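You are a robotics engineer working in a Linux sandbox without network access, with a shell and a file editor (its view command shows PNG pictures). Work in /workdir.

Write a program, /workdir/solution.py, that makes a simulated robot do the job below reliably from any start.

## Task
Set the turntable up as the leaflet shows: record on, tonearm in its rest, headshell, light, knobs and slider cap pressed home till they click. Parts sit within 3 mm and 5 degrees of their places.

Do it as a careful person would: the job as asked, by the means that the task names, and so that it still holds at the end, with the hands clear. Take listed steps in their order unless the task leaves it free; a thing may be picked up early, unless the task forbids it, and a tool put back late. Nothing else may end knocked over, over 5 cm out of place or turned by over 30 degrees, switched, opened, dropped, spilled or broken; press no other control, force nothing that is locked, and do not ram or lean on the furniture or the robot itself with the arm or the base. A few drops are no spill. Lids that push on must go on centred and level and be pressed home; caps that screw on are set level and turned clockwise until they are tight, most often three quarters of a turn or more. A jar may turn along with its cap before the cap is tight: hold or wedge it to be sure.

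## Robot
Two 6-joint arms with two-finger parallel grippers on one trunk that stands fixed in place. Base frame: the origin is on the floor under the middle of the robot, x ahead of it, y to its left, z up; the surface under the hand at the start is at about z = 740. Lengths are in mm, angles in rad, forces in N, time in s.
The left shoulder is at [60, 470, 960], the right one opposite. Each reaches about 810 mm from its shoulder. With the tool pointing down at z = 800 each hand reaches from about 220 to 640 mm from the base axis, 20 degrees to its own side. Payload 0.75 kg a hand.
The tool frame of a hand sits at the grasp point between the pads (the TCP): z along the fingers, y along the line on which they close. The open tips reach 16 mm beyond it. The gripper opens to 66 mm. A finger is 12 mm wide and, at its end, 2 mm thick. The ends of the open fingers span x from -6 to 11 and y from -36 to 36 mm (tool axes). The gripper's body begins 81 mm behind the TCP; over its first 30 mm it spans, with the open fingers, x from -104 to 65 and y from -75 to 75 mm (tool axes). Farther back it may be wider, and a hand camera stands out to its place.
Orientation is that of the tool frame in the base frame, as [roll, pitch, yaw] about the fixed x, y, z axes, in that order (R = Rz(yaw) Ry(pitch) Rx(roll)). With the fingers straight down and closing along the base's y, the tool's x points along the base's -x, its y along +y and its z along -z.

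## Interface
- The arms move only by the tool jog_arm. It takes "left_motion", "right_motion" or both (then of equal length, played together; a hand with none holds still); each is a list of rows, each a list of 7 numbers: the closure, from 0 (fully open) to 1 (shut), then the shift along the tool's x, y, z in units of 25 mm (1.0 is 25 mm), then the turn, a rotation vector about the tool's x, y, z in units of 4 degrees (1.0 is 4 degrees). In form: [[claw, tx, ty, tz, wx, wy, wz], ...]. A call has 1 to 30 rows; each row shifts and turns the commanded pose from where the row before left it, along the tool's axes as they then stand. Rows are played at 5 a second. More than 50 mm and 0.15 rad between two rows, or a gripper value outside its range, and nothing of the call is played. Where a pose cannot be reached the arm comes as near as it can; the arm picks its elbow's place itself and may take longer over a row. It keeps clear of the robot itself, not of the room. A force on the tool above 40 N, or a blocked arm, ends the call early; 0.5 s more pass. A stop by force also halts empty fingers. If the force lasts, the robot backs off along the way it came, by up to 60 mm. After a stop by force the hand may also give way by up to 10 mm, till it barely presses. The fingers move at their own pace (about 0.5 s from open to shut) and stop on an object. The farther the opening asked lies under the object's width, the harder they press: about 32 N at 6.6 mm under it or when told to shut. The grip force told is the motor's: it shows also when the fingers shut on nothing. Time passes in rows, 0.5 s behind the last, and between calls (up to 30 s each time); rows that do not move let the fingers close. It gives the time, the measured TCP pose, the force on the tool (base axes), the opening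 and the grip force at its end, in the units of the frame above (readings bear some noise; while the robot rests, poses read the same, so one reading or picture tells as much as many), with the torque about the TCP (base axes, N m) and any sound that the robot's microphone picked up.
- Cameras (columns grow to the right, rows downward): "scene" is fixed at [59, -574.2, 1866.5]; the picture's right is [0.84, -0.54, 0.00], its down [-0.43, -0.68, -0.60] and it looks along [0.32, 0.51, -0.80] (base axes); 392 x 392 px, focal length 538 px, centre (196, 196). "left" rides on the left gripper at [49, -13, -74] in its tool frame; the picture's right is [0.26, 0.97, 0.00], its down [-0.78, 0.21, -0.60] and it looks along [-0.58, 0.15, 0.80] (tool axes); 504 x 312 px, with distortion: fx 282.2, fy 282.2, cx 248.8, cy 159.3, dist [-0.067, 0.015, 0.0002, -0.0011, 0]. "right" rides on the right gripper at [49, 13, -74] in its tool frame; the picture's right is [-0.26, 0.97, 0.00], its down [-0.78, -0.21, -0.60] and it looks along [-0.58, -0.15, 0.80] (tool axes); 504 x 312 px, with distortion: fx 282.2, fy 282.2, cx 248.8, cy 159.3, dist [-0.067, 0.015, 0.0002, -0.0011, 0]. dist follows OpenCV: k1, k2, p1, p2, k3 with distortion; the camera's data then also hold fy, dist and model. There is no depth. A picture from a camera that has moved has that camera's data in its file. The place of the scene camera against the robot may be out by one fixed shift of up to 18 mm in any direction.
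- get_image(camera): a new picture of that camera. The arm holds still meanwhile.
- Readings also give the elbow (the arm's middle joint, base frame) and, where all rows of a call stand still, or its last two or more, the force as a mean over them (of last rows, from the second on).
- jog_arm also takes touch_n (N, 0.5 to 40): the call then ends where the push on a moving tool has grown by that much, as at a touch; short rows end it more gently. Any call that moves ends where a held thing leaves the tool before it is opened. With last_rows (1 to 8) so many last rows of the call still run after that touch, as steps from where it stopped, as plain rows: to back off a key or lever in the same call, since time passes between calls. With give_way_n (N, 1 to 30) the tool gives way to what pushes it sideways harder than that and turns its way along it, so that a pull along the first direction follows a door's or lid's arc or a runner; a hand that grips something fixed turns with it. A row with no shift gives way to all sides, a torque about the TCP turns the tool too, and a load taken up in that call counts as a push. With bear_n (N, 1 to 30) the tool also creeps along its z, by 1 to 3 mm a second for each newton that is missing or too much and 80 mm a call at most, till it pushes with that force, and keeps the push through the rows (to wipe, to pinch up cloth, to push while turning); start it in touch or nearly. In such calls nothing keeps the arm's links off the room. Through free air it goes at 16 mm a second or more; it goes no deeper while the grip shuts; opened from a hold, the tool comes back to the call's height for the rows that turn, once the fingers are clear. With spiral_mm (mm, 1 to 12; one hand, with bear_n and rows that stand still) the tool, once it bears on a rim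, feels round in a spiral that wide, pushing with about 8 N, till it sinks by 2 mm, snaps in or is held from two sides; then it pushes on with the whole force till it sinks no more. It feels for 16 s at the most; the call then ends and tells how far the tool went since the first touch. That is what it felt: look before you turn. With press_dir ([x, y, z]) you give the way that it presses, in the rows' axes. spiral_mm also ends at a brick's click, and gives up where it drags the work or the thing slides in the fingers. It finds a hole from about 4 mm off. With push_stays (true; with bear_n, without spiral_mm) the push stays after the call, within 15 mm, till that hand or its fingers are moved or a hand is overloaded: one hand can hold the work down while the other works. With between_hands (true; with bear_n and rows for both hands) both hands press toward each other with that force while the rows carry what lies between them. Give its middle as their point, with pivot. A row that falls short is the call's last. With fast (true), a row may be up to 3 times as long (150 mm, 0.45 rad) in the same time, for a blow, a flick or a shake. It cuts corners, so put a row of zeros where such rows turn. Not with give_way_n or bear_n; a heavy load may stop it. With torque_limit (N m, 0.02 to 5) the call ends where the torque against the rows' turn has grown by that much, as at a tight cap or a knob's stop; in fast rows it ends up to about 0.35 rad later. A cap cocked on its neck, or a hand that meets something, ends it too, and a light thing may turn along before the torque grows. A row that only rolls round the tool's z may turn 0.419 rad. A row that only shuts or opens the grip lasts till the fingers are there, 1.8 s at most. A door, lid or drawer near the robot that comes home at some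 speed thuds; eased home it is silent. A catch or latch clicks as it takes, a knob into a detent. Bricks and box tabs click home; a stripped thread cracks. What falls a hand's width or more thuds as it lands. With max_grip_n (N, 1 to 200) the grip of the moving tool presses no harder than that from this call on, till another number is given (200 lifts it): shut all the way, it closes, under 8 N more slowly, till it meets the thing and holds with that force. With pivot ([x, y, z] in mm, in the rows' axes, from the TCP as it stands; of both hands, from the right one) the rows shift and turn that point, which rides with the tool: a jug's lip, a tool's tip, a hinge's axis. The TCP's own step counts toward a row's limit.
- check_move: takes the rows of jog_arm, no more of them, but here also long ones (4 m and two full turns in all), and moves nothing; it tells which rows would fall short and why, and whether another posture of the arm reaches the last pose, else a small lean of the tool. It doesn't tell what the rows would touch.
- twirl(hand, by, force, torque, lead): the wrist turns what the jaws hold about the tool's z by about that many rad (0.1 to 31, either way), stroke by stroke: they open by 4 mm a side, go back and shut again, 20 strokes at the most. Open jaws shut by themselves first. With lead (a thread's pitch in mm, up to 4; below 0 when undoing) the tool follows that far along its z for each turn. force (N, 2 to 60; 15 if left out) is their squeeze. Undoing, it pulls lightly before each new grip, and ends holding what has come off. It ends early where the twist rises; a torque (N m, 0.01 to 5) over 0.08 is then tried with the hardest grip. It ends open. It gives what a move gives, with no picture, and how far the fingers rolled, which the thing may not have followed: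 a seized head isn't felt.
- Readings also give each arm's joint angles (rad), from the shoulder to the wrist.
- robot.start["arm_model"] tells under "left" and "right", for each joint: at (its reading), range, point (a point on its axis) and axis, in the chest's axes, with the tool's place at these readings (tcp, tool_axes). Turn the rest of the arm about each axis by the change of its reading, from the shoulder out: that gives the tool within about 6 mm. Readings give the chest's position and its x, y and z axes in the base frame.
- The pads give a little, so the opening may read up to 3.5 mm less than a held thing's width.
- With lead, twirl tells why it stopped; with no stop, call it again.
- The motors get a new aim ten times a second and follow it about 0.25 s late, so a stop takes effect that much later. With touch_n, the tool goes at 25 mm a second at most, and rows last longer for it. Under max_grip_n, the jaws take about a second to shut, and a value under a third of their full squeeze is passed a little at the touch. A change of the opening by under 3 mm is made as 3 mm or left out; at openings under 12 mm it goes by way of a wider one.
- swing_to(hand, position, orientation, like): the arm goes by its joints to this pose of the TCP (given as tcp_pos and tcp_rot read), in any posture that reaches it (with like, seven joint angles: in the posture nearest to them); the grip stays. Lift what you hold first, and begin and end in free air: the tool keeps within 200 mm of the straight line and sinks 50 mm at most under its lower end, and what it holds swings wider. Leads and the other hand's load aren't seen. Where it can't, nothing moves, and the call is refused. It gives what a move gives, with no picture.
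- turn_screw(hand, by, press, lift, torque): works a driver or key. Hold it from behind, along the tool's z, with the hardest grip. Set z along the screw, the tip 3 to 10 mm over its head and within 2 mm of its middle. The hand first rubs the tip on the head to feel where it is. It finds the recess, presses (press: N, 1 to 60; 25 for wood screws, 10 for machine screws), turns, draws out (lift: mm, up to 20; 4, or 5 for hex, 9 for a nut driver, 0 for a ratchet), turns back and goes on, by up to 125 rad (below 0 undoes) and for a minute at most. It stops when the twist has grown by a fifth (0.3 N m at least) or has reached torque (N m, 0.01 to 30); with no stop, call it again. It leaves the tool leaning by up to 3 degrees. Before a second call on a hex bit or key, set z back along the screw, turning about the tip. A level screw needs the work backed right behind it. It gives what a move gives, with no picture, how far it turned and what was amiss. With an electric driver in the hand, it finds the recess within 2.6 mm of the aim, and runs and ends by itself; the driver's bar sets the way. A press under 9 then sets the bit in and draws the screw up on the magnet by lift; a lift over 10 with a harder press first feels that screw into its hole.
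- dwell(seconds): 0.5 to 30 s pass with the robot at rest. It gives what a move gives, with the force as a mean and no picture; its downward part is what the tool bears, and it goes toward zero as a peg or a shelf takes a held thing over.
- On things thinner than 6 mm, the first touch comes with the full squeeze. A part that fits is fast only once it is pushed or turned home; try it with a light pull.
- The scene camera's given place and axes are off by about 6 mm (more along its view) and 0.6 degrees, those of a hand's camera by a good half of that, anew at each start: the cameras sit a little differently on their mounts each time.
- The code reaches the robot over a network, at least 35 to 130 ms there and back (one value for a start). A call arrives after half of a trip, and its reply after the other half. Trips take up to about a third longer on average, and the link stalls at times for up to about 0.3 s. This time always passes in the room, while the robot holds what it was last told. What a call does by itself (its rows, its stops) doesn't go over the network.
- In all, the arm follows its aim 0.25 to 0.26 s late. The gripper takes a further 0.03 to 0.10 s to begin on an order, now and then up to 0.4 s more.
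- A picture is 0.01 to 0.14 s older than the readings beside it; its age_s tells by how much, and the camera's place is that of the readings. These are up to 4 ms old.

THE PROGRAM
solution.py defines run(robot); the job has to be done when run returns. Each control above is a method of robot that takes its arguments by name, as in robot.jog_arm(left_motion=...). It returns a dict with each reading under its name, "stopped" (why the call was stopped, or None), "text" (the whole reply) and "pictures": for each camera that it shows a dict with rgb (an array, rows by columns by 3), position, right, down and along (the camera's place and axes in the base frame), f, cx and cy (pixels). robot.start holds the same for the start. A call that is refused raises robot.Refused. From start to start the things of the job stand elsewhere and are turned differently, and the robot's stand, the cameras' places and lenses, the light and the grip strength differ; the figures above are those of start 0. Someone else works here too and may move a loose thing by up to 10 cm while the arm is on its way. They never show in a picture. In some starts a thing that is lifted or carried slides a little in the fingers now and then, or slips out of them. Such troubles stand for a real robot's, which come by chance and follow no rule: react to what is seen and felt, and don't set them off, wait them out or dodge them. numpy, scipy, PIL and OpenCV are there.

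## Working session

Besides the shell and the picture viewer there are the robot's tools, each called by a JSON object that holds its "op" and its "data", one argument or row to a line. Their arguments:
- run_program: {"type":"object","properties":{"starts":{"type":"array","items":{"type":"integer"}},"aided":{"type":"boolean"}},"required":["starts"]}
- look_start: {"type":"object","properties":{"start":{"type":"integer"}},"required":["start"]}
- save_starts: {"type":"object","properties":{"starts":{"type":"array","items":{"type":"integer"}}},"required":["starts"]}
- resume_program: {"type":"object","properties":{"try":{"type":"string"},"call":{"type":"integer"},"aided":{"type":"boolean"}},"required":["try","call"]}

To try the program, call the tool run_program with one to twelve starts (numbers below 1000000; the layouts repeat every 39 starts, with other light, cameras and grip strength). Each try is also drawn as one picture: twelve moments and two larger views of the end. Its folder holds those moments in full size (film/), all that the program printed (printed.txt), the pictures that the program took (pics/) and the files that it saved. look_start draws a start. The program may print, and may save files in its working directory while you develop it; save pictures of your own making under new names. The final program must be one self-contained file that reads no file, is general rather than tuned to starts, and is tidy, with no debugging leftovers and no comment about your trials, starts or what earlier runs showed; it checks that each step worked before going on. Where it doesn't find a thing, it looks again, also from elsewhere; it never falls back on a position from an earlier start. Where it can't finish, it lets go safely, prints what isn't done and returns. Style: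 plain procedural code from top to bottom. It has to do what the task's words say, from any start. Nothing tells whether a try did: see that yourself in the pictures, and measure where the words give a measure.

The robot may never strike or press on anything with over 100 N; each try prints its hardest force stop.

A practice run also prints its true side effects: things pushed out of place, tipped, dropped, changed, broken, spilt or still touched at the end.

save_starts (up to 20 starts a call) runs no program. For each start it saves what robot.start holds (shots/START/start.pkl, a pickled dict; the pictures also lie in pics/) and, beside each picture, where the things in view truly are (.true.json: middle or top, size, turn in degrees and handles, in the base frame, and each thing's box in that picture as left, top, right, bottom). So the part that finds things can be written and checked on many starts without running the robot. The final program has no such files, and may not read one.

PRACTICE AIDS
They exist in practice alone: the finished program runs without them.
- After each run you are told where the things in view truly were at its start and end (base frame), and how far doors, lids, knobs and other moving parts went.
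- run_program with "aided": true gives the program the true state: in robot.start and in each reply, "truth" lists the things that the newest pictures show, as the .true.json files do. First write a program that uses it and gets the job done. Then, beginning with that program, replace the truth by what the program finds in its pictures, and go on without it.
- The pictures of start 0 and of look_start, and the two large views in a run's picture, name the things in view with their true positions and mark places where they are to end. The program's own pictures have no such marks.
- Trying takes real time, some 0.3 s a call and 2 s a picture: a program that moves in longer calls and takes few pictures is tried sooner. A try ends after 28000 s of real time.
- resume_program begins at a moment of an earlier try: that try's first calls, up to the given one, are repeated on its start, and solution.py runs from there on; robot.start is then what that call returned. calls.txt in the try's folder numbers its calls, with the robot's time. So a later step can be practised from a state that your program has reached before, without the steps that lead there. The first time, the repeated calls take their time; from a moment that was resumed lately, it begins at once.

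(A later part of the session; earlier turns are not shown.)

```bash
cd /workdir && cat src/55_travel.py src/60_sight.py src/65_find.py src/67_survey.py
```

```text
# ---------------------------------------------------------------- keeping clear of things

def clearance(centres, radii, skip=(), table=True):
    """For each set of spheres, the least gap to the table, the robot's trunk and the things on the table."""
    x, y, z = np.moveaxis(centres, -1, 0)
    trunk = np.minimum(np.hypot(np.maximum(x - TRUNK_FRONT, 0), np.maximum(np.abs(y) - 350, 0)),
                       np.hypot(np.maximum(x - STAND_FRONT, 0), np.maximum(z - STAND_TOP, 0)))
    gaps = np.minimum(z - TABLE * table - radii, 5 * (trunk - radii))
    radii = np.broadcast_to(radii, gaps.shape)
    for name, T in PLACES.items():
        if name not in skip:
            form, local = SHAPES[name], apply(inv(T), centres)
            near = norm(local - form["middle"]) - radii < form["radius"] + 30
            local, sizes, least = local[near], radii[near], gaps[near]
            for s in form["solids"] if len(local) else ():
                close = norm(local - s["middle"]) - sizes < s["radius"] + 30
                least[close] = np.minimum(least[close], distance_to(s, local[close]) - sizes[close])
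            gaps[near] = least
    return np.minimum(gaps.min(-1), 30)


def hand_clearance(hand, poses, width, skip=()):
    spheres = hand_spheres(hand, width)
    return clearance(spheres[:, :3] @ np.swapaxes(poses[:, :3, :3], 1, 2) + poses[:, None, :3, 3], spheres[:, 3], skip)


def forearm_centres(frames):
    return frames[:, 2, None, :3, 3] + frames[:, 2, None, :3, 2] * np.arange(0, 300, 50)[:, None]


def arm_spheres(hand, q):
    """The centres and radii of spheres round the forearm, the hand and what it holds."""
    arm, frames = ARMS[hand], link_frames(hand, q)
    spheres = hand_spheres(hand, arm.width)
    if arm.held:
        points = SHAPES[arm.held]["points"]
        points = points[np.unique(np.round(points / 12), axis=0, return_index=True)[1]]
        spheres = np.vstack([spheres, np.c_[apply(arm.hold, points), np.zeros(len(points))]])
    centres = spheres[:, :3] @ np.swapaxes(frames[:, 6, :3, :3], 1, 2) + frames[:, 6, None, :3, 3]
    return np.concatenate([centres, forearm_centres(frames)], 1), np.r_[spheres[:, 3], np.full(6, FOREARM_RADIUS)]


def arm_clearance(hand, q):
    """The least gap round an arm for each set of joint readings, the other arm included."""
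    centres, radii = arm_spheres(hand, q)
    others, sizes = arm_spheres(OTHER[hand], ARMS[OTHER[hand]].q[None])
    others, sizes = others[0, sizes > 15], sizes[sizes > 15]
    apart = (norm(centres[:, ::3, None] - others) - radii[::3, None] - sizes).min((1, 2)) - 15
    return np.minimum(clearance(centres, radii), apart)


def swing_is_clear(hand, a, b, ends):
    """Whether a swing keeps its distance. Near the given ends (place, gap) of the way it may pass closer."""
    path = np.linspace(a, b, int(np.abs(b - a).max() / 0.04) + 3)
    at = tool_pose(hand, path)[:, :3, 3]
    wanted = np.min([np.full(len(at), 22.0)] + [gap - 2 + 0.25 * norm(at - place) for place, gap in ends], 0)
    return all((arm_clearance(hand, path[k::4]) > wanted[k::4]).all() for k in (2, 0, 1, 3) if k < len(path))


def raised(hand, q):
    """Postures above the given one, the lowest first."""
    T = tool_pose(hand, q)
    for size in (0.12, 0.25, 0.45, 0.7):
        yield from (q + size * np.array([0, -1, elbow, 0, 0, 0]) for elbow in (0.5, 0, 1))
        yield from (exact_joints(hand, moved(T, size * np.array([ahead, 0, 400])), q) for ahead in (0, 200))


def find_way(hand, goal):
    """Joint readings to swing through on the way to the goal, or None."""
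    start = ARMS[hand].q
    pair = np.array([start, goal])
    ends = list(zip(tool_pose(hand, pair)[:, :3, 3], arm_clearance(hand, pair)))
    known = {}

    def is_clear(a, b):
        key = a.tobytes(), b.tobytes()
        if key not in known:
            known[key] = (b is goal or joint_room(hand, b) > 0.03) and swing_is_clear(hand, a, b, ends)
        return known[key]

    if is_clear(start, goal):
        return [goal]
    firsts, middles, lasts = (list(raised(hand, q)) for q in (start, pair.mean(0), goal))
    ways = [[q] for trio in zip(middles, lasts, firsts) for q in trio]
    firsts = list(islice((q for q in firsts[::-1] if is_clear(start, q)), 6))[::-1] + [start]
    lasts = list(islice((q for q in lasts[::-1] if joint_room(hand, q) > 0.03 and is_clear(q, goal)), 6))[::-1]
    ways += [list(two) for two in product(firsts, lasts)]
    rng = np.random.default_rng(len(JOB.failed_turns))
    ways += [[firsts[rng.integers(len(firsts))], middles[10] + rng.normal(0, 0.4, 6), lasts[rng.integers(len(lasts))]]
             for _ in range(60 * bool(lasts))]
    for way in ways:
        stops = [start, *way, goal]
        if all(is_clear(a, b) for a, b in zip(stops, stops[1:])):
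            return stops[1:]
    return None


def parking_joints(hand):
    """A posture high up and to the side, with the hand turned about as it is now."""
    q = ARMS[hand].q
    return np.array([-0.1, -0.55, 1.75, 0, 1.45, np.clip(q[5], -2.6, 2.6)])


def travel(hand, goal):
    """Takes an arm to the joint readings, round the things on the table. The other arm makes room if it has to."""
    way = find_way(hand, goal)
    other = OTHER[hand]
    if way is None and norm(ARMS[other].q - parking_joints(other)) > 0.2:
        for q in find_way(other, parking_joints(other)) or []:
            swing(other, q)
        way = find_way(hand, goal)
    if way is None:
        raise Setback("no clear way for the arm")
    for q in way:
        swing(hand, q)


def go_to(hand, T, like):
    travel(hand, exact_joints(hand, T, like))
    play(hand, [], rest=3)


def park(hand):
    if norm(ARMS[hand].q - parking_joints(hand)) > 0.2:
        travel(hand, parking_joints(hand))


def tool_turn(azimuth, tilt, spin):
    """A tool that leans from straight down toward the azimuth. With no spin its camera is on the near side."""
    return rz(azimuth) @ ry(180 - tilt) @ rz(spin)


def go_to_best(hand, poses, costs, gap):
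    """Takes the tool to the cheapest pose that is in reach and has the gap round it. Gives that pose, or None."""
    q = np.vstack([rough_joints(hand, poses, side) for side in (1, -1)])
    costs = np.tile(costs, 2) + 0.15 * np.abs(q - ARMS[hand].q).sum(1) + 0.3 * np.abs(q[:, 3])
    order = np.argsort(costs)
    order = order[joint_room(hand, q[order]) > 0.1][:400]
    free = (k for k in order if arm_clearance(hand, q[k][None])[0] > gap)
    for k in islice(free, 8):
        with suppress(Setback):
            go_to(hand, poses[k % len(poses)], q[k])
            return poses[k % len(poses)]
    return None


def go_to_view(hand, target, distance, turns, costs):
    """Takes the camera to the cheapest free view of the target, with one of the given turns of the tool."""
    spot = apply(camera_pose(hand), distance * VIEW_AIM)
    return go_to_best(hand, np.array([pose(R, target - R @ spot) for R in turns]), costs, 20) is not None


def downward_turns(hand, target):
    """Turns of the tool with which a hand may work at a point."""
    azimuth = heading(target - SHOULDERS[hand])
    return np.array([tool_turn(azimuth + a, tilt, spin)
                     for a, tilt, spin in product(range(-40, 41, 20), range(0, 61, 10), range(0, 360, 30))])


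def nearer_first(point):
    return sorted(ARMS, key=lambda hand: -point[1] * SHOULDERS[hand][1])


def watch(hand, target, distance, line=-UP):
    """Takes a camera to a view of the target that is as nearly along the line as can be."""
    turns = downward_turns(hand, target)
    return go_to_view(hand, target, distance, turns, 4 * norm(turns @ camera_pose(hand)[:3, :3] @ VIEW_AIM - unit(line)))


# ---------------------------------------------------------------- measuring things that are about where expected

def holder(name):
    return next((hand for hand, arm in ARMS.items() if arm.held == name), None)


def blockers_in(view, but):
    """The fingers and all things other than the named ones, as they stand in a camera's frame."""
    eye = inv(view["T"])
    found = [(finger_shape(view["width"]), inv(camera_pose(view["hand"])), 0.8)]
    found += [(SHAPES[name], eye @ T, -0.5 if name == "base" else 0.3) for name, T in PLACES.items()
              if name not in (*but, "unseen")]
    for hand, arm in ARMS.items():
        if arm.held not in (None, *but):
            found.append((SHAPES[arm.held], eye @ tool_pose(hand) @ arm.hold, 1.5))
        if hand != view["hand"]:
            found.append((finger_shape(arm.width), eye @ tool_pose(hand), 2))
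    return found


def add_sighting(view, found, stand):
    JOB.sightings.append(dict(hand=view["hand"], q=view["q"], stand=stand, T=found["T"], information=found["information"]))
    calibrate()
    view["T"] = tool_pose(view["hand"], view["q"]) @ camera_pose(view["hand"])
    if JOB.stands:
        note_base(JOB.stands[-1])


def add_stand(T):
    """Notes that the base now stands somewhere else."""
    JOB.stands.append(pose(rz(heading(T[:3, 0])), [*T[:2, 3], TABLE]))


def sight_fingers(view):
    """Measures how the camera sits against the fingers."""
    eye = ARMS[view["hand"]].camera
    found = fit(view, finger_shape(view["width"]), inv(eye), carry_matrix(eye) * ERROR_SPREADS[7], tries=4000)
    if found["support"] > 0.7:
        add_sighting(view, found, None)
    return found["support"] > 0.7


def note_base(base):
    """Notes where the base and the parts that sit on it are."""
    PLACES["base"] = base
    for name, T in JOB.seated.items():
        PLACES[name] = base @ T


def sight_base(view):
    """The base's pose as this picture shows it, or as noted if it shows little of it. The calibration learns from it."""
    expected, A, noise = sighting_slopes(view["hand"], view["q"], len(JOB.stands) - 1)
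    blockers = blockers_in(view, ["base"])
    for slide in (0, 7):
        spread = np.linalg.cholesky(2 * A @ JOB.doubt @ A.T + 16 * noise + slide ** 2 * np.diag([1, 1, 0, 0, 0, 3e-5]))
        found = fit(view, SHAPES["base"], expected, spread, blockers, tries=6000, keep=3)
        trace("base", view, found)
        if found["count"] < 60:
            break
        if found["support"] > 0.7 and (slide or found["surprise"] < 4):
            if slide:
                add_stand(view["T"] @ found["T"])
            if slide or found["count"] > 100:
                found = refine(view, SHAPES["base"], found["T"], found["T"], 3 * spread, blockers, (1, 0.7))
                add_sighting(view, found, len(JOB.stands) - 1)
            return view["T"] @ found["T"]
    if found["count"] > 90 and found["support"] < 0.5:
        raise Missing("base")
    return PLACES["base"]


def measure(view, name, T, axes, sizes, tries=2500, through=()):
    """Fits a thing whose pose T is known to within the sizes: three shifts and three turns in the frame axes."""
    spread = carry_matrix(inv(T) @ axes) * sizes
    found = fit(view, SHAPES[name], inv(view["T"]) @ T, spread, blockers_in(view, [name, *through]), tries)
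    trace(name, view, found)
    return SimpleNamespace(T=view["T"] @ found["T"], support=found["support"], count=found["count"], fit=found,
                           evidence=found["evidence"], good=found["support"] > 0.6 and found["count"] > 25)


def measure_lying(view, name, T, doubt, turn, tries=2500, through=()):
    """Fits a thing that rests on something level, within doubt mm and turn rad of T."""
    tilt, axes = 0.03 if name in DISCS else 0.008, shift(apply(T, SHAPES[name]["middle"]))
    found = measure(view, name, T, axes, [doubt, doubt, 1, tilt, tilt, turn], tries, through)
    if name == "platter" and found.good:
        spoke_turns = [found.T @ pose(rz(angle)) for angle in range(-60, 60, 10)]
        found = max((measure(view, name, T, axes, [0.3, 0.3, 0.3, 0.002, 0.002, 0.1], 100, through) for T in spoke_turns),
                    key=lambda candidate: candidate.evidence)
    return found


def sight_lying(view, name):
    """Measures a thing that lies near its noted place, and notes the new one."""
    for doubt, turn in ((3, 0.06), (7, 0.2)):
        found = measure_lying(view, name, PLACES[name], doubt, turn)
        if found.good:
            PLACES[name], JOB.evidence[name] = found.T, found.evidence
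            return
    raise Missing(name)


def sight_held(view, hand):
    """Measures how a part sits in a hand. A picture tells little about how far away a small part is."""
    arm, tool = ARMS[hand], tool_pose(hand)
    depth = min(2, (SHAPES[arm.held]["radius"] / 40) ** 2)
    for sizes in ([2, 0.6, depth, 0.025, 0.06, 0.025], [6, 1, 3 * depth + 1, 0.12, 0.3, 0.15]):
        found = measure(view, arm.held, tool @ arm.hold, tool @ pose(ry(SIGHT_SLANT), TIP - [0, 0, 5]), sizes)
        if found.good:
            trace("hold", change=step_of(inv(tool) @ found.T @ inv(arm.hold)))
            arm.hold = inv(tool) @ found.T
            return True
    return False


# ---------------------------------------------------------------- finding things wherever they lie

def colour_patches(view):
    """The hulls of the patches of each colour, once the picture is balanced on the table's own, and the table's pixels."""
    hue, depth, level = cv2.split(cv2.cvtColor(view["image"], cv2.COLOR_RGB2HSV))
    table = (np.abs(hue - 45) < 20) & (np.abs(depth - 0.3) < 0.2) & (level > 45)
    if table.sum() > 3000:
        JOB.table_colour = np.median(view["image"][table], 0)
    balanced = cv2.GaussianBlur(view["image"], (0, 0), 0.6) / JOB.table_colour * TABLE_TINT
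    hsv = cv2.cvtColor(balanced.astype(np.float32), cv2.COLOR_RGB2HSV)
    hsv[..., 0] = (hsv[..., 0] + 30) % 360 - 30
    patches, table = {}, cv2.inRange(hsv, *TABLE_PAINT)
    for colour, mask in [(colour, cv2.inRange(hsv, low, high)) for colour, low, high in PAINTS] + [("odd", ~table)]:
        contours = cv2.findContours(cv2.morphologyEx(mask, cv2.MORPH_OPEN, np.ones((2, 2))), cv2.RETR_CCOMP,
                                    cv2.CHAIN_APPROX_SIMPLE)[0]
        patches.setdefault(colour, []).extend(cv2.convexHull(c)[:, 0].astype(np.float32) - 1
                                              for c in contours if cv2.contourArea(c, True) < -15)
    return patches, cv2.erode(table, np.ones((7, 7)))


def middle_of(hull):
    m = cv2.moments(hull)
    return np.array([m["m10"], m["m01"]]) / m["m00"]


def on_level(view, pixel, z):
    """Where the sight line of a pixel meets a level plane."""
    line = view["T"][:3, :3] @ rays(view, pixel)[0]
    return view["T"][:3, 3] + line * (z - view["T"][2, 3]) / min(line[2], -0.05)


def find_base(view):
    """Finds the base anew, by the row of coloured rings round its knobs' shafts."""
    patches = colour_patches(view)[0]
    rings = [[on_level(view, middle_of(hull), TABLE + DECK) for hull in patches[colour]] for colour in KNOB_SPOTS]
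    for red, yellow, blue in product(*rings):
        if abs(norm(red - blue) - 100) < 18 and norm(red + blue - 2 * yellow) < 22:
            row = pose(rz(heading(red - blue) - 90), (red + yellow + blue) / 3)
            found = measure(view, "base", row @ inv(shift(*KNOB_SPOTS["yellow"], DECK)), row,
                            [3, 3, 3, 0.03, 0.03, 0.04], tries=6000)
            if found.support > 0.7 and found.count > 100:
                add_stand(found.T)
                add_sighting(view, found.fit, len(JOB.stands) - 1)
                return True
    return False


def on_base(X):
    return bool((np.abs(apply(inv(PLACES["base"]), X)[:2]) < (160, 110)).all())


def patch_poses(view, hull, name, dropped):
    """The poses in which a thing would best fill a patch of its colour."""
    points, area, pixel, rated = SHAPES[name]["painted"], cv2.contourArea(hull), middle_of(hull), []
    middle, eye = (points.min(0) + points.max(0)) / 2, inv(view["T"])
    for rest in SHAPES[name]["rests"][:None if dropped else 1]:
        mark = apply(rest, middle)
        floor = TABLE + DECK * (dropped and on_base(on_level(view, pixel, TABLE + DECK + mark[2])))
        at = on_level(view, pixel, floor + mark[2])
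        span = 360 // SHAPES[name]["order"] if abs(rest[2, 2]) > 0.99 else 360
        share = area / np.pi / (view["f"] * norm(points - middle).max() / apply(eye, at)[2]) ** 2
        for turn in range(0, span, 15) if abs(at[0] - 480) < 330 and abs(at[1]) < 600 and 0.04 < share < 1.7 else ():
            T = pose(rz(turn), at) @ shift(-mark) @ rest
            drawn = cv2.convexHull(project(view, apply(eye @ T, points)).astype(np.float32))
            shared = cv2.intersectConvexConvex(drawn, hull)[0]
            rated.append((shared / (area + cv2.contourArea(drawn) - shared), T))
    rated.sort(key=lambda r: -r[0])
    return [T for share, T in rated[:4] if share > max(0.5, rated[0][0] - 0.12)]


def guesses(view, patches, name):
    """Poses at which a thing may stand, with how far off they may be in mm and in rad."""
    if name in PLACES:
        yield PLACES[name], 3, 0.06
    for thing, stand, T in STOWAGE:
        if name == thing and stand in PLACES:
            yield PLACES[stand] @ T, 5, 0.04
        if name == stand == "rack" and thing in PLACES and abs(PLACES[thing][2, 2]) < 0.3:
            yield pose(rz(heading(PLACES[thing][:3, 2]) + 90), PLACES[thing][:3, 3]) @ shift(-T[:3, 3]), 5, 0.04
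    if name == "leaflet":
        for y in (-100, 0, 100):
            yield pose(rz(-90), PLACES["base"][:3, 3] + (280, y, 0)), 35, 0.12
    form = SHAPES[name]
    for hull in patches.get(form["paint"], ()):
        for T in patch_poses(view, hull, name, name in JOB.handled):
            yield T, 2 + form["radius"] / 20, 0.15


def is_near(name, A, B):
    """Whether two poses of a thing are about the same."""
    form = SHAPES[name]
    axes = [2] if form["order"] > 6 else [0, 2]
    return norm(apply(A, form["middle"]) - apply(B, form["middle"])) < 4 and norm((A - B)[:3, axes].T).max() < 0.2


def overlap(name, T, other):
    """Whether a thing at T would stand where another one is noted."""
    if other == name or any({name, other} == {thing, stand} for thing, stand, _ in STOWAGE):
        return False
    middle = apply(inv(PLACES[other]) @ T, SHAPES[name]["middle"])[None]
    return min(distance_to(s, middle)[0] for s in SHAPES[other]["solids"]) < 4


def take_stock(view, names):
    """Notes the loose things that a picture shows better than they were seen before, and where it shows the table."""
    patches, bare = colour_patches(view)
    for name in names:
        tried = []
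        for T, doubt, turn in guesses(view, patches, name) if name not in JOB.seated and not holder(name) else ():
            rivals = [other for other in PLACES if overlap(name, T, other)]
            if any(other not in JOB.evidence for other in rivals) or any(is_near(name, T, other) for other in tried):
                continue
            found = measure_lying(view, name, T, doubt, turn, int(150 * doubt), rivals)
            tried += [found.T if found.good else T]
            if found.support > LEAST_SUPPORT.get(name, 0.7) and found.evidence > max(
                    JOB.evidence.get(other, LEAST_EVIDENCE) for other in [name, *rivals]):
                for other in rivals:
                    forget(other)
                PLACES[name], JOB.evidence[name] = found.T, found.evidence
                JOB.ends_known.discard(name)
    grid = np.array(list(product(range(100, 900, 10), range(-600, 600, 10), [TABLE])))
    pixels = project(view, apply(inv(view["T"]), grid))
    JOB.bare_table = np.vstack([JOB.bare_table, grid[in_picture(view, pixels) & (pick_pixels(bare, pixels) > 250), :2]])


def forget(name):
    JOB.ends_known.discard(name)
    if name in PLACES:
        JOB.last_seen[name] = PLACES[name]
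    for notes in (PLACES, JOB.evidence, JOB.seated):
        notes.pop(name, None)


def views_of(spots, distance=400, line=-UP):
    """Pictures of spots on the table from well above, each taken by the nearer of the empty hands."""
    for x, y in spots:
        for hand in nearer_first((x, y)):
            if not ARMS[hand].held:
                if ARMS[hand].claw:
                    set_opening(hand, FULL_OPENING)
                if watch(hand, np.array([x, y, TABLE]), distance, line):
                    yield take_picture(hand)
                    break


def search_spots(near):
    """Spots from which the whole table is seen, beginning with the given one and those nearest to it."""
    return [tuple(near[:2]), *sorted(SURVEY, key=lambda spot: norm(spot - near[:2]))]


def tell_ends_apart(name):
    """Looks closely at both ends of a lying part, to tell its top from its foot."""
    middle = apply(PLACES[name], SHAPES[name]["middle"])
    poses, votes = [PLACES[name], shift(middle) @ pose(rz(180)) @ shift(-middle) @ PLACES[name]], np.zeros(2)
    for side in (1, -1):
        for view in views_of([middle[:2]], 200, side * poses[0][:3, 2] - UP):
            votes += [measure_lying(view, name, T, 3, 0.08).evidence for T in poses]
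    trace("ends", votes=votes)
    PLACES[name] = poses[votes.argmax()]
    if votes.max() < 20:
        raise Missing(name)
    JOB.ends_known.add(name)


def look_for_base(near):
    for distance in (400, 340):
        if any(find_base(view) for view in views_of(search_spots(near), distance)):
            return
    raise Setback("the base isn't to be seen")


def look_for(name, near):
    """Looks for a part, first round the given point and then all over the table, and notes all else that shows."""
    JOB.evidence = dict.fromkeys(JOB.evidence, LEAST_EVIDENCE)
    for distance, line in ((340, -UP), (280, (0.5, 0, -1)), (400, (-0.3, 0, -1))):
        for view in views_of(search_spots(near), distance, line):
            sight_base(view)
            take_stock(view, THINGS)
            if name in PLACES:
                return
    raise Setback(f"the {name} isn't to be seen")


def tour(hand):
    """Looks at the base from several sides and in several postures, to learn how the arm truly stands."""
    park(OTHER[hand])
    nudges = list(product(range(-30, 31, 15), (-10, 0, 10, 20), (-20, 0, 20)))
    for spot, distance, side, tilt, spin in TOUR:
        target = apply(PLACES["base"], (*spot, DECK))
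        azimuth = heading(target - SHOULDERS[hand]) + side
        turns = [tool_turn(azimuth + a, tilt + b, spin + c) for a, b, c in nudges]
        if go_to_view(hand, target, distance, turns, np.abs(nudges) @ [1, 2, 1] / 15):
            view = take_picture(hand)
            try:
                sight_base(view)
            except Missing:
                if not find_base(view):
                    look_for_base(target)


def get_bearings():
    """Finds the base, calibrates both arms on it and notes what lies on the table."""
    PLACES["unseen"] = shift(0, 0, TABLE)
    for hand in ARMS:
        sight_fingers(make_view(hand, JOB.robot.start["pictures"][hand]))
    look_for_base(np.array([500, -60]))
    for hand in ("right", "left"):
        tour(hand)
    views = list(views_of(SURVEY))
    del PLACES["unseen"]
    for view in views:
        take_stock(view, THINGS)
    for view in views:
        take_stock(view, [name for name in THINGS if name not in PLACES or name == "rack"])
```

```bash
cd /workdir && cat src/70_plan.py src/90_job.py dbg.py
```

```text
# ---------------------------------------------------------------- choosing hands and holds
# A stop is a pose of a part, with all the stances in which a hand can hold it there.
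# A leg takes the part from one stop to another in one hand and with one hold.

def off_seat(name, T, base):
    """How far the middle of a part at T is from its place, in the base's frame."""
    return apply(inv(base) @ T, SHAPES[name]["middle"]) - apply(PARTS[name].seat, SHAPES[name]["middle"])


def seat_poses(name):
    """Poses in which a part may be brought to its seat. A disc comes in a little aslant and is let go above it."""
    part, seat = PARTS[name], PLACES["base"] @ PARTS[name].seat
    if name in DISCS:
        return np.array([seat @ pose(rz(turn)) @ shift(0, 0, 10) @ pose(ry(-slant)) @ flip
                         for turn in range(0, 360, 5) for slant in (3, 6) for flip in part.turns[[0, 36]]])
    if name == "platter":
        return np.array([seat @ pose(rz(turn)) @ T for turn in range(0, 120, 10) for T in part.turns])
    return seat @ part.turns


def askew_tools(name, tools):
    """Tool poses that meet a part a little askew, so that it turns as the fingers shut, and what they cost."""
    tips, found = tools @ shift(TIP - [0, 0, 5]), [(tools, 0.0)]
    for angle in (-13, -7, 7, 13):
        found.append((tips @ pose(rx(angle)) @ shift([0, 0, 5] - TIP), 2 + abs(angle) / 3))
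    for angle in (-36, -24, -12, 12, 24, 36) if name in ("light", "cap") else ():
        turned_tips = tips.copy()
        turned_tips[..., :3, :3] = rz(angle) @ tips[..., :3, :3]
        found.append((turned_tips @ shift([0, 0, 5] - TIP), 2 + abs(angle) / 6))
    return found


def make_stop(name, holds, poses, leave, seat=False, askew=False):
    """The reachable stances for a part in any of the poses, from which it can be taken away by the shift leave."""
    exact, found = poses[None] @ holds[:, None], []
    for tools, price in askew_tools(name, exact) if askew else [(exact, 0.0)]:
        wrist = tools[..., 2, 3] - 97 * tools[..., 2, 2] - 60 * np.abs(tools[..., 2, 1])
        hold, turn = np.nonzero((tools[..., 2, 2] < 0.1) & (wrist > TABLE + 10) & (seat | (np.abs(tools[..., 2, 1]) < 0.3)))
        tools = tools[hold, turn]
        extra = price + (np.arccos(np.clip(-tools[:, 2, 2], -1, 1)) / 0.9) ** 2
        extra += (name not in DISCS) * (1 if seat else 30) * exact[hold, turn, 2, 1] ** 2
        extra += 12 * (seat and PARTS[name].host == "tonearm") * (tools[:, :3, 0] @ unit(leave) < 0.3)
        extra += sum(2.0 * ((tools[:, :3, :3] * R).sum((1, 2)) > 2.93) for R in JOB.failed_turns)
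        for (h, hand), side in product(enumerate(ARMS), (1, -1)):
            q = np.array([rough_joints(hand, T, side) for T in (tools, tools @ shift(0, 0, -STANDOFF), shift(leave) @ tools)])
            room = joint_room(hand, q).min(0) - (np.ptp(q, axis=0).max(1) > 0.8)
            bend = (q[..., 2] * JOINT_SIGNS[hand][2]).min(0)
            cost = extra + 2 * np.exp(-np.maximum(room, 0) / 0.12) + 3 * np.exp((0.35 - bend) / 0.3) + 0.25 * np.abs(q[0, :, 3])
            k = np.flatnonzero(room > 0.02)
            found.append((h * len(holds) + hold[k], cost[k], tools[k], poses[turn[k]], q[1, k], q[2, k], np.full(len(k), price > 0)))
    stop = dict(zip(("way", "cost", "tool", "pose", "back", "away", "askew"), map(np.concatenate, zip(*found))))
    return SimpleNamespace(**stop, opening=np.zeros(len(stop["way"])), leave=leave, seat=seat)


def check_stance(name, stop, k, hand, width):
    """Settles how far the fingers open in a stance, and adds to its cost for passing close to other things."""
    T, options = stop.tool[k], []
    path = np.array([T @ shift(0, 0, -back) for back in (0, 10, 24, STANDOFF)] + [moved(T, stop.leave)])
    forearm = clearance(forearm_centres(link_frames(hand, stop.back[k][None])), FOREARM_RADIUS)[0]
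    skew = np.abs(np.sin(np.arccos(np.abs(T[:3, 1] @ stop.pose[k][:3, :3]).max().clip(0, 1)))) * stop.askew[k]
    for play_room, price in ((16, 0), (8, 0.5 if stop.seat else 1.5)):
        opening = min(FULL_OPENING, width + play_room + 30 * skew)
        gap = min(hand_clearance(hand, path, opening, [name]).min(), forearm)
        options.append((price + 3 * np.exp(-gap / 2) if gap > 0.3 else np.inf, opening))
        if options[0][0] < 1.2:
            break
    price, stop.opening[k] = min(options)
    stop.cost[k] += price


def table_room(points, skip):
    """For each set of points just above the table, the least gap to the table's edge and to the things on it."""
    edges = ConvexHull(JOB.bare_table).equations
    return np.minimum(clearance(points, 8, skip, table=False),
                      -(points[..., :2] @ edges[:, :2].T + edges[:, 2]).max((1, 2)))


def free_spots(name, footprint):
    """A few spots spread over the table round which the points of a part's footprint are free."""
    footprint = footprint[np.unique(np.round(footprint[:, :2] / 10), axis=0, return_index=True)[1]] * [1, 1, 0]
    grid = np.array(list(product(range(235, 580, 15), range(-345, 346, 15), [TABLE])), float)
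    gaps, spots = table_room(grid[:, None] + footprint + 12 * UP, [name]), []
    for aim in STAGING_AIMS:
        k = np.argmin(norm(grid[:, :2] - aim) - 5 * gaps + 1000 * (gaps < 5))
        if gaps[k] >= 5 and all(norm(grid[k] - other) > 50 for other in spots):
            spots.append(grid[k])
    return spots


def staging_poses(name):
    """Poses in which a part can be set down, to be taken anew."""
    form = SHAPES[name]
    for rest in () if name in DISCS else form["rests"]:
        centred = moved(rest, -(rest[:3, :3] @ form["middle"]) * [1, 1, 0])
        for turn in range(0, 360, 360 if form["order"] > 6 and abs(rest[2, 2]) > 0.9 else 30):
            T = pose(rz(turn)) @ centred
            yield from (moved(T, spot) for spot in free_spots(name, apply(T, form["points"])))


def best_route(name, stops, widths, prices, held=None):
    """The cheapest chain of legs from the first stop to the second, by way of the others."""
    def cheapest(stop):
        costs = np.full(2 * len(widths), np.inf)
        np.minimum.at(costs, stop.way, stop.cost)
        return costs + np.tile(prices, 2) / 2

    costs = np.array([cheapest(stop) for stop in stops])
    if held:
        costs[0] = np.where(np.arange(costs.shape[1]) == held, 0, np.inf)
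    while True:
        to_go, routes = np.full(len(stops), np.inf), [[] for _ in stops]
        to_go[1] = 0
        for _ in range(3):
            onward = (costs + to_go[:, None])[1:]
            ends, total = onward.argmin(0) + 1, costs + onward.min(0) + LEG_COST
            routes = [[(a, ends[w], w)] + routes[ends[w]] if total[a, w] < to_go[a] else routes[a]
                      for a, w in enumerate(total.argmin(1))]
            to_go = np.minimum(to_go, total.min(1))
        legs, settled = [], True
        for a, b, way in routes[0]:
            hand, hold = list(ARMS)[way // len(widths)], way % len(widths)
            ends = []
            for i in (a, b)[bool(held) and a == 0:]:
                stop = stops[i]
                k = np.argmin(np.where(stop.way == way, stop.cost, np.inf))
                if not stop.opening[k]:
                    check_stance(name, stop, k, hand, widths[hold])
                    costs[i], settled = cheapest(stop), False
                ends.append(SimpleNamespace(**{key: getattr(stop, key)[k] for key in STANCE_KEYS}, leave=stop.leave, seat=stop.seat))
            legs.append(SimpleNamespace(hand=hand, width=widths[hold], start=ends[0], end=ends[-1]))
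        if settled:
            return to_go[0], legs


def plan_legs(name):
    """The cost and the legs of bringing a part to its seat, from where it lies or from the hand that has it."""
    part, hand, lift = PARTS[name], holder(name), UP * (42 if name in DISCS else 22)
    holds, widths, prices, held = part.holds, part.widths, part.costs, None
    if hand:
        holds, widths, prices = np.r_[holds, [inv(ARMS[hand].hold)]], np.r_[widths, ARMS[hand].width + 2], np.r_[prices, 0]
        held = (list(ARMS).index(hand) + 1) * len(holds) - 1
    out_of_seat = PLACES["base"][:3, :3] @ part.way * -(part.engaged + part.hover)
    seat = make_stop(name, holds, seat_poses(name), out_of_seat, seat=True)
    seat.cost[seat.way == held] += 100 * bool(hand and ARMS[hand].mishaps > 1)
    start = np.zeros((0, 4, 4)) if hand else PLACES[name] @ part.turns
    leave = out_of_seat if not hand and norm(off_seat(name, PLACES[name], PLACES["base"])) < part.engaged else lift
    stops = [make_stop(name, holds, start, leave), seat]
    cost, legs = best_route(name, stops, widths, prices, held)
    if cost > 2 * LEG_COST + 3:
        stops[0] = make_stop(name, holds, start, leave, askew=True)
        stops += [make_stop(name, holds, T @ part.turns, lift) for T in staging_poses(name)]
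        for stop in stops[2:] if hand else ():
            stop.cost[(stop.way % len(holds) == len(holds) - 1) & (stop.way != held)] = np.inf
        cost, legs = best_route(name, stops, widths, prices, held)
    trace("plan", name=name, cost=cost, legs=legs)
    return cost, legs


def plan_towing(way):
    """The best leg for sliding the base by a shift, held by one of its bare posts, or None."""
    base, holds = PLACES["base"], []
    for name, (spot, width) in BARE_POSTS.items():
        lever = norm(np.cross(base[:3, :3] @ (*spot, 0), unit(way)))
        for turn in range(0, 360, 15) if name not in JOB.seated else ():
            holds += grips((*spot, DECK + 8), rz(turn)[0], -UP, width, 4, np.arange(-60, 61, 10), [1], lever / 20)
    tools, widths, prices = map(np.array, zip(*holds))
    stop = make_stop("base", tools, base[None], way)
    stop.leave = np.zeros(3)
    stop.cost[np.array([bool(arm.held) for arm in ARMS.values()])[stop.way // len(tools)]] = np.inf
    return next(iter(best_route(None, [stop, stop], widths, prices)[1]), None)


def plan_room(name, cost):
    """A small shift of the base that makes a part much easier to fit, and the leg for it, or None."""
    base, best, least = PLACES["base"], None, cost - 6
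    footprint = apply(base, list(product(range(-160, 161, 10), range(-110, 111, 10), [12])))
    for turn in range(0, 360, 45):
        for way in (rz(turn) @ (size, 0, 0) - JOB.towed for size in (42, 28)):
            if norm(way) > 15 and table_room((footprint + way)[None], ["base", *JOB.seated])[0] > 0:
                note_base(moved(base, way))
                cost = plan_legs(name)[0]
                note_base(base)
                leg = plan_towing(way) if cost < least else None
                if leg and cost + leg.start.cost / 2 < least:
                    best, least = (way, leg), cost + leg.start.cost / 2
                break
    return best


# ---------------------------------------------------------------- the job

def is_done(name):
    return name in JOB.seated and (name in JOB.clicked or not PARTS[name].clicks)


def carry_on(name):
    """Makes room for a part if it needs that, or else takes it on the next leg of its way."""
    hand, (cost, legs) = holder(name), plan_legs(name)
    room = plan_room(name, cost) if not legs or cost > AWKWARD_COST and not hand else None
    if room:
        tow_base(*room)
    elif legs:
        leg = legs[0]
        JOB.failed_turns.append((leg.end if hand else leg.start).tool[:3, :3])
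        (pick_up if not hand else set_down if not leg.end.seat else lay_disc if name in DISCS else seat_part)(name, leg)
        JOB.failed_turns.pop()
    elif hand:
        put_aside(hand)
    else:
        raise Setback(f"there is no way to bring the {name} to its place")


def take_a_step(name):
    """Does the next thing that brings a part nearer to its place."""
    if name in JOB.seated:
        press_from_above(name)
        if name not in JOB.clicked:
            JOB.evidence[name] = LEAST_EVIDENCE
            del JOB.seated[name]
            raise Setback(f"the {name} didn't click")
        JOB.seated[name] = PARTS[name].seat
        note_base(PLACES["base"])
    elif name not in PLACES and not holder(name):
        look_for(name, JOB.last_seen.get(name, PLACES["base"])[:3, 3])
    elif name in ("cap", "light") and name in PLACES and name not in JOB.ends_known:
        tell_ends_apart(name)
    else:
        carry_on(name)


def regroup(setback):
    """Takes the hands out of close quarters and finds out what they still hold."""
    for hand, arm in sorted(ARMS.items(), key=lambda item: not item[1].held):
        lift_off(hand)
        arm.mishaps += 1
        if arm.held and not sight_held(take_picture(hand), hand):
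            name = arm.held
            if arm.width > 3:
                put_aside(hand)
            else:
                release(hand, FULL_OPENING)
            forget(name)
    if isinstance(setback, Missing) and str(setback) == "base":
        for hand in ARMS:
            park(hand)
        look_for_base(PLACES["base"][:3, 3])
    elif isinstance(setback, Missing):
        forget(str(setback))


def fit_part(name):
    """Works on a part till it sits in its place, and tries again after each setback."""
    JOB.part, JOB.failed_turns, setback, setbacks = name, [], None, 0
    for _ in range(40):
        try:
            if setback:
                pending, setback = setback, None
                regroup(pending)
            if is_done(name):
                return
            take_a_step(name)
        except Setback as trouble:
            trace("SETBACK", why=repr(trouble))
            setback, setbacks = trouble, setbacks + 1
            if setbacks > 8:
                break
    raise Setback(f"the {name} couldn't be fitted ({setback})")


def stand_clear():
    """Puts down what the hands still hold and takes them away."""
    for hand, arm in ARMS.items():
        with suppress(Setback):
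            lift_off(hand)
            if arm.held:
                put_aside(hand)
        with suppress(Setback):
            park(hand)


def run(robot):
    wake_up(robot)
    SHAPES.update(bystander_shapes(), base=base_shape())
    describe_parts()
    try:
        get_bearings()
        for name in PARTS:
            fit_part(name)
    except Setback as setback:
        print("Stopped:", setback)
    stand_clear()
    undone = [name for name in PARTS if not is_done(name)]
    print("Not done: " + ", ".join(undone) if undone else "The turntable is set up.")

# ================= development aids
import pickle, time
QUIET=[0];LOG=[];TRUTH={}
_print=print
def print(*a):
    with open('log.txt','a') as f: _print(*a,file=f)
np.set_printoptions(precision=2,suppress=True,linewidth=200)
def fmt(x):
    if isinstance(x,np.ndarray): return '['+' '.join('%.1f'%(v*(57.3 if len(x)==6 and i>2 and fmt.rad else 1)) for i,v in enumerate(x))+']'
    return '%.1f'%x if isinstance(x,float) else str(x)
def trace(tag,view=None,found=None,**k):
    head='%4d %4.0f '%(JOB.robot.n,JOB.reply['clock'])
    if tag=='plan':
        lean=lambda T:np.degrees(np.arccos(-T[2,2]))
        print(head+'PLAN %s %.1f'%(k['name'],k['cost']-LEG_COST*len(k['legs'])),'+'.join('%s%s%.0f/%.0f(%s)'%(l.hand[0].upper(),'*'*int(l.start.askew),lean(l.start.tool),lean(l.end.tool),'cam below' if l.end.tool[2,0]<0 else 'cam above') for l in k['legs']));return
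    o=[]
    if QUIET[0] and found is not None and tag!='base': return
    for a,b in k.items(): fmt.rad=a in('miss','change');o.append(a+' '+fmt(b))
    if found is not None: o.insert(0,'v%d support %.2f count %d surprise %.1f'%(view['i'],found['support'],found['count'],found.get('surprise',0)));view.setdefault('fits',[]).append((tag,found))
    print(head+tag,*o)
def snap(label):
    n=JOB.robot.n;print('SNAP',n,label)
    pickle.dump((n,{h:dict(vars(a)) for h,a in ARMS.items()},{k:v for k,v in vars(JOB).items() if k not in('robot','reply')},PLACES,TRUTH),open('snap%d.pkl'%n,'wb'))
def restore(robot,path):
    n,A,J,P,T=pickle.load(open(path,'rb'));robot.n=n;JOB.robot=robot;vars(JOB).update(J);PLACES.update(P);TRUTH.update(T)
    for h,a in A.items(): ARMS[h]=SimpleNamespace(**{'aim_is_sure':True,**a})
    SHAPES['base']=base_shape();SHAPES.update(bystander_shapes());describe_parts();take_readings(robot.start)
class Spy:
    def __init__(s,r): s.r=r;s.start=r.start;s.Refused=r.Refused;s.n=0;s.note(r.start)
    def note(s,r):
        T=r.get('truth') or [];B=next((t for t in T if t['name']=='turntable base'),TRUTH.get('turntable base'))
        for t in T:
            old=TRUTH.get(t['name']);mine=[k for k,v in NAMES.items() if v==t['name']]
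            if B: t['rel']=rz(-B['yaw'])@np.subtract(t['centre'],B['centre'])
            if old and not (t['name']==NAMES.get(getattr(JOB,'part',None)) and JOB.part in JOB.handled) and not TOWING:
                d=np.subtract(t['centre'],old['centre'])
                if norm(d)>3.5 and not (mine and mine[0] in JOB.seated and 'rel' in old and norm(t['rel']-old['rel'])<3.5): print('     MOVED',s.n,t['name'],d,'turn %.0f'%wrap(t['yaw']-old['yaw']),'tilt',t['tilt'])
            TRUTH[t['name']]=t
    def __getattr__(s,name):
        def f(**k):
            r=getattr(s.r,name)(**k);s.note(r);s.n+=1
            if name=='check_move': return r
            extra=[l for l in r['text'].split('\n') if not l.startswith(('clock','left','right','chest','truth')) and name!='get_image']
            extra=[l for l in extra if 'since the first touch' not in l and 'stops so far' not in l]
            if extra or r['stopped']: print('     call',s.n,name,*[e[:150] for e in extra or [r['stopped']]],r.get('heard',''))
            LOG.append(('call',dict(n=s.n,name=name,args=k,r={a:b for a,b in r.items() if a not in('pictures','text')})))
            return r
        return f
_mv=make_view
def make_view(hand,picture):
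    v=_mv(hand,picture);v['n']=JOB.robot.n;v['i']=sum(t=='view' for t,_ in LOG);v['truth']=dict(TRUTH);v['places']=dict(PLACES);v['cam']=camera_pose(hand)
    for t,o in LOG:
        if t=='view' and 'live' in o and o['i']<v['i']-1: o.pop('live').pop('slopes',None)
    LOG.append(('view',dict({a:b for a,b in v.items() if a!='image'},fits=v.setdefault('fits',[]),live=v)));return v
def save():
    for t,v in LOG:
        if t=='view':
            v.pop('live',None)
    import resource;print('RSS',resource.getrusage(0).ru_maxrss//1000,'CPU %.0f'%time.process_time())
    pickle.dump((LOG,{h:dict(vars(a)) for h,a in ARMS.items()},JOB.sightings,JOB.stands),open('log.pkl','wb'))
NAMES={'hub':'spindle hub','platter':'platter','slipmat':'slipmat','adapter':'single adapter','record':'vinyl record','tonearm':'tonearm','counterweight':'counterweight','headshell':'headshell','red knob':'red knob','yellow knob':'yellow knob','blue knob':'blue knob','cap':'slider cap','light':'target light','rack':'record rack','tray':'parts block','leaflet':'leaflet','base':'turntable base'}
def true_pose(name,t):
    y=t['yaw'];c=np.array(t['centre']);R=rz(y)
    if name in('base','rack','tray','leaflet'): return pose(R,[c[0],c[1],TABLE])
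    if name=='platter': R=rz(y+30)
    if t['tilt']>45:
        if name in('slipmat','record','counterweight'): R=rz(y)@rx(90)
        if name=='cap': R=rz(y+90)@rx(90)@rz(90)
        if name=='light': R=rz(y+90)@rx(90)
    m=SHAPES[name]['middle']*([0,1,1] if name=='headshell' else 1)
    T=pose(R,c-R@m)
    low=apply(T,SHAPES[name]['points'])[:,2].min()
    if abs(low-TABLE)<2: T[2,3]+=TABLE-low
    return T
def true_off(name):
    if NAMES[name] not in TRUTH: return
    B=true_pose('base',TRUTH['turntable base']);t=TRUTH[NAMES[name]];m=SHAPES[name]['middle']*([0,1,1] if name=='headshell' else 1)
    print('     TRUE',name,apply(inv(B),t['centre'])-apply(PARTS[name].seat,m),'tilt',t['tilt'],'yaw %.0f'%wrap(t['yaw']-TRUTH['turntable base']['yaw']))
_run=run
def run(robot):
    robot=Spy(robot)
    try:
        R=open('/workdir/resume.txt').read().split()
        if R:
            restore(robot,'/workdir/runs/%s/snap%s.pkl'%(R[0],R[1]))
            try:
                for name in list(PARTS)[int(R[2]):int(R[3])]: fit_part(name)
            except Setback as e: print('STOPPED',e)
            stand_clear()
        else: _run(robot)
        if TRUTH:
            robot.get_image(camera='scene');print('END')
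            for name in JOB.seated: true_off(name)
    finally: save()
_fit_part=fit_part
def fit_part(name):
    snap(name);JOB.part=name;_fit_part(name);true_off(name)
_ts=take_stock
def take_stock(v,*a):
    QUIET[0]=1;_ts(v,*a);QUIET[0]=0;v.pop('slopes',None)
_play=play
def play(hand,aims,rest=3,**o):
    arm=ARMS[hand];a,q=arm.aim.copy(),arm.q.copy();r=_play(hand,aims,rest)
    LOG.append(('play',dict(n=JOB.robot.n,hand=hand,a0=a,q0=q,a1=arm.aim.copy(),q1=arm.q.copy(),rows=len(aims),o=o,bias=arm.bias.copy(),force=arm.force)));return r
TOWING=[]
_tow=tow_base
def tow_base(*a):
    TOWING.append(1)
    try: _tow(*a)
    finally: TOWING.clear()
```

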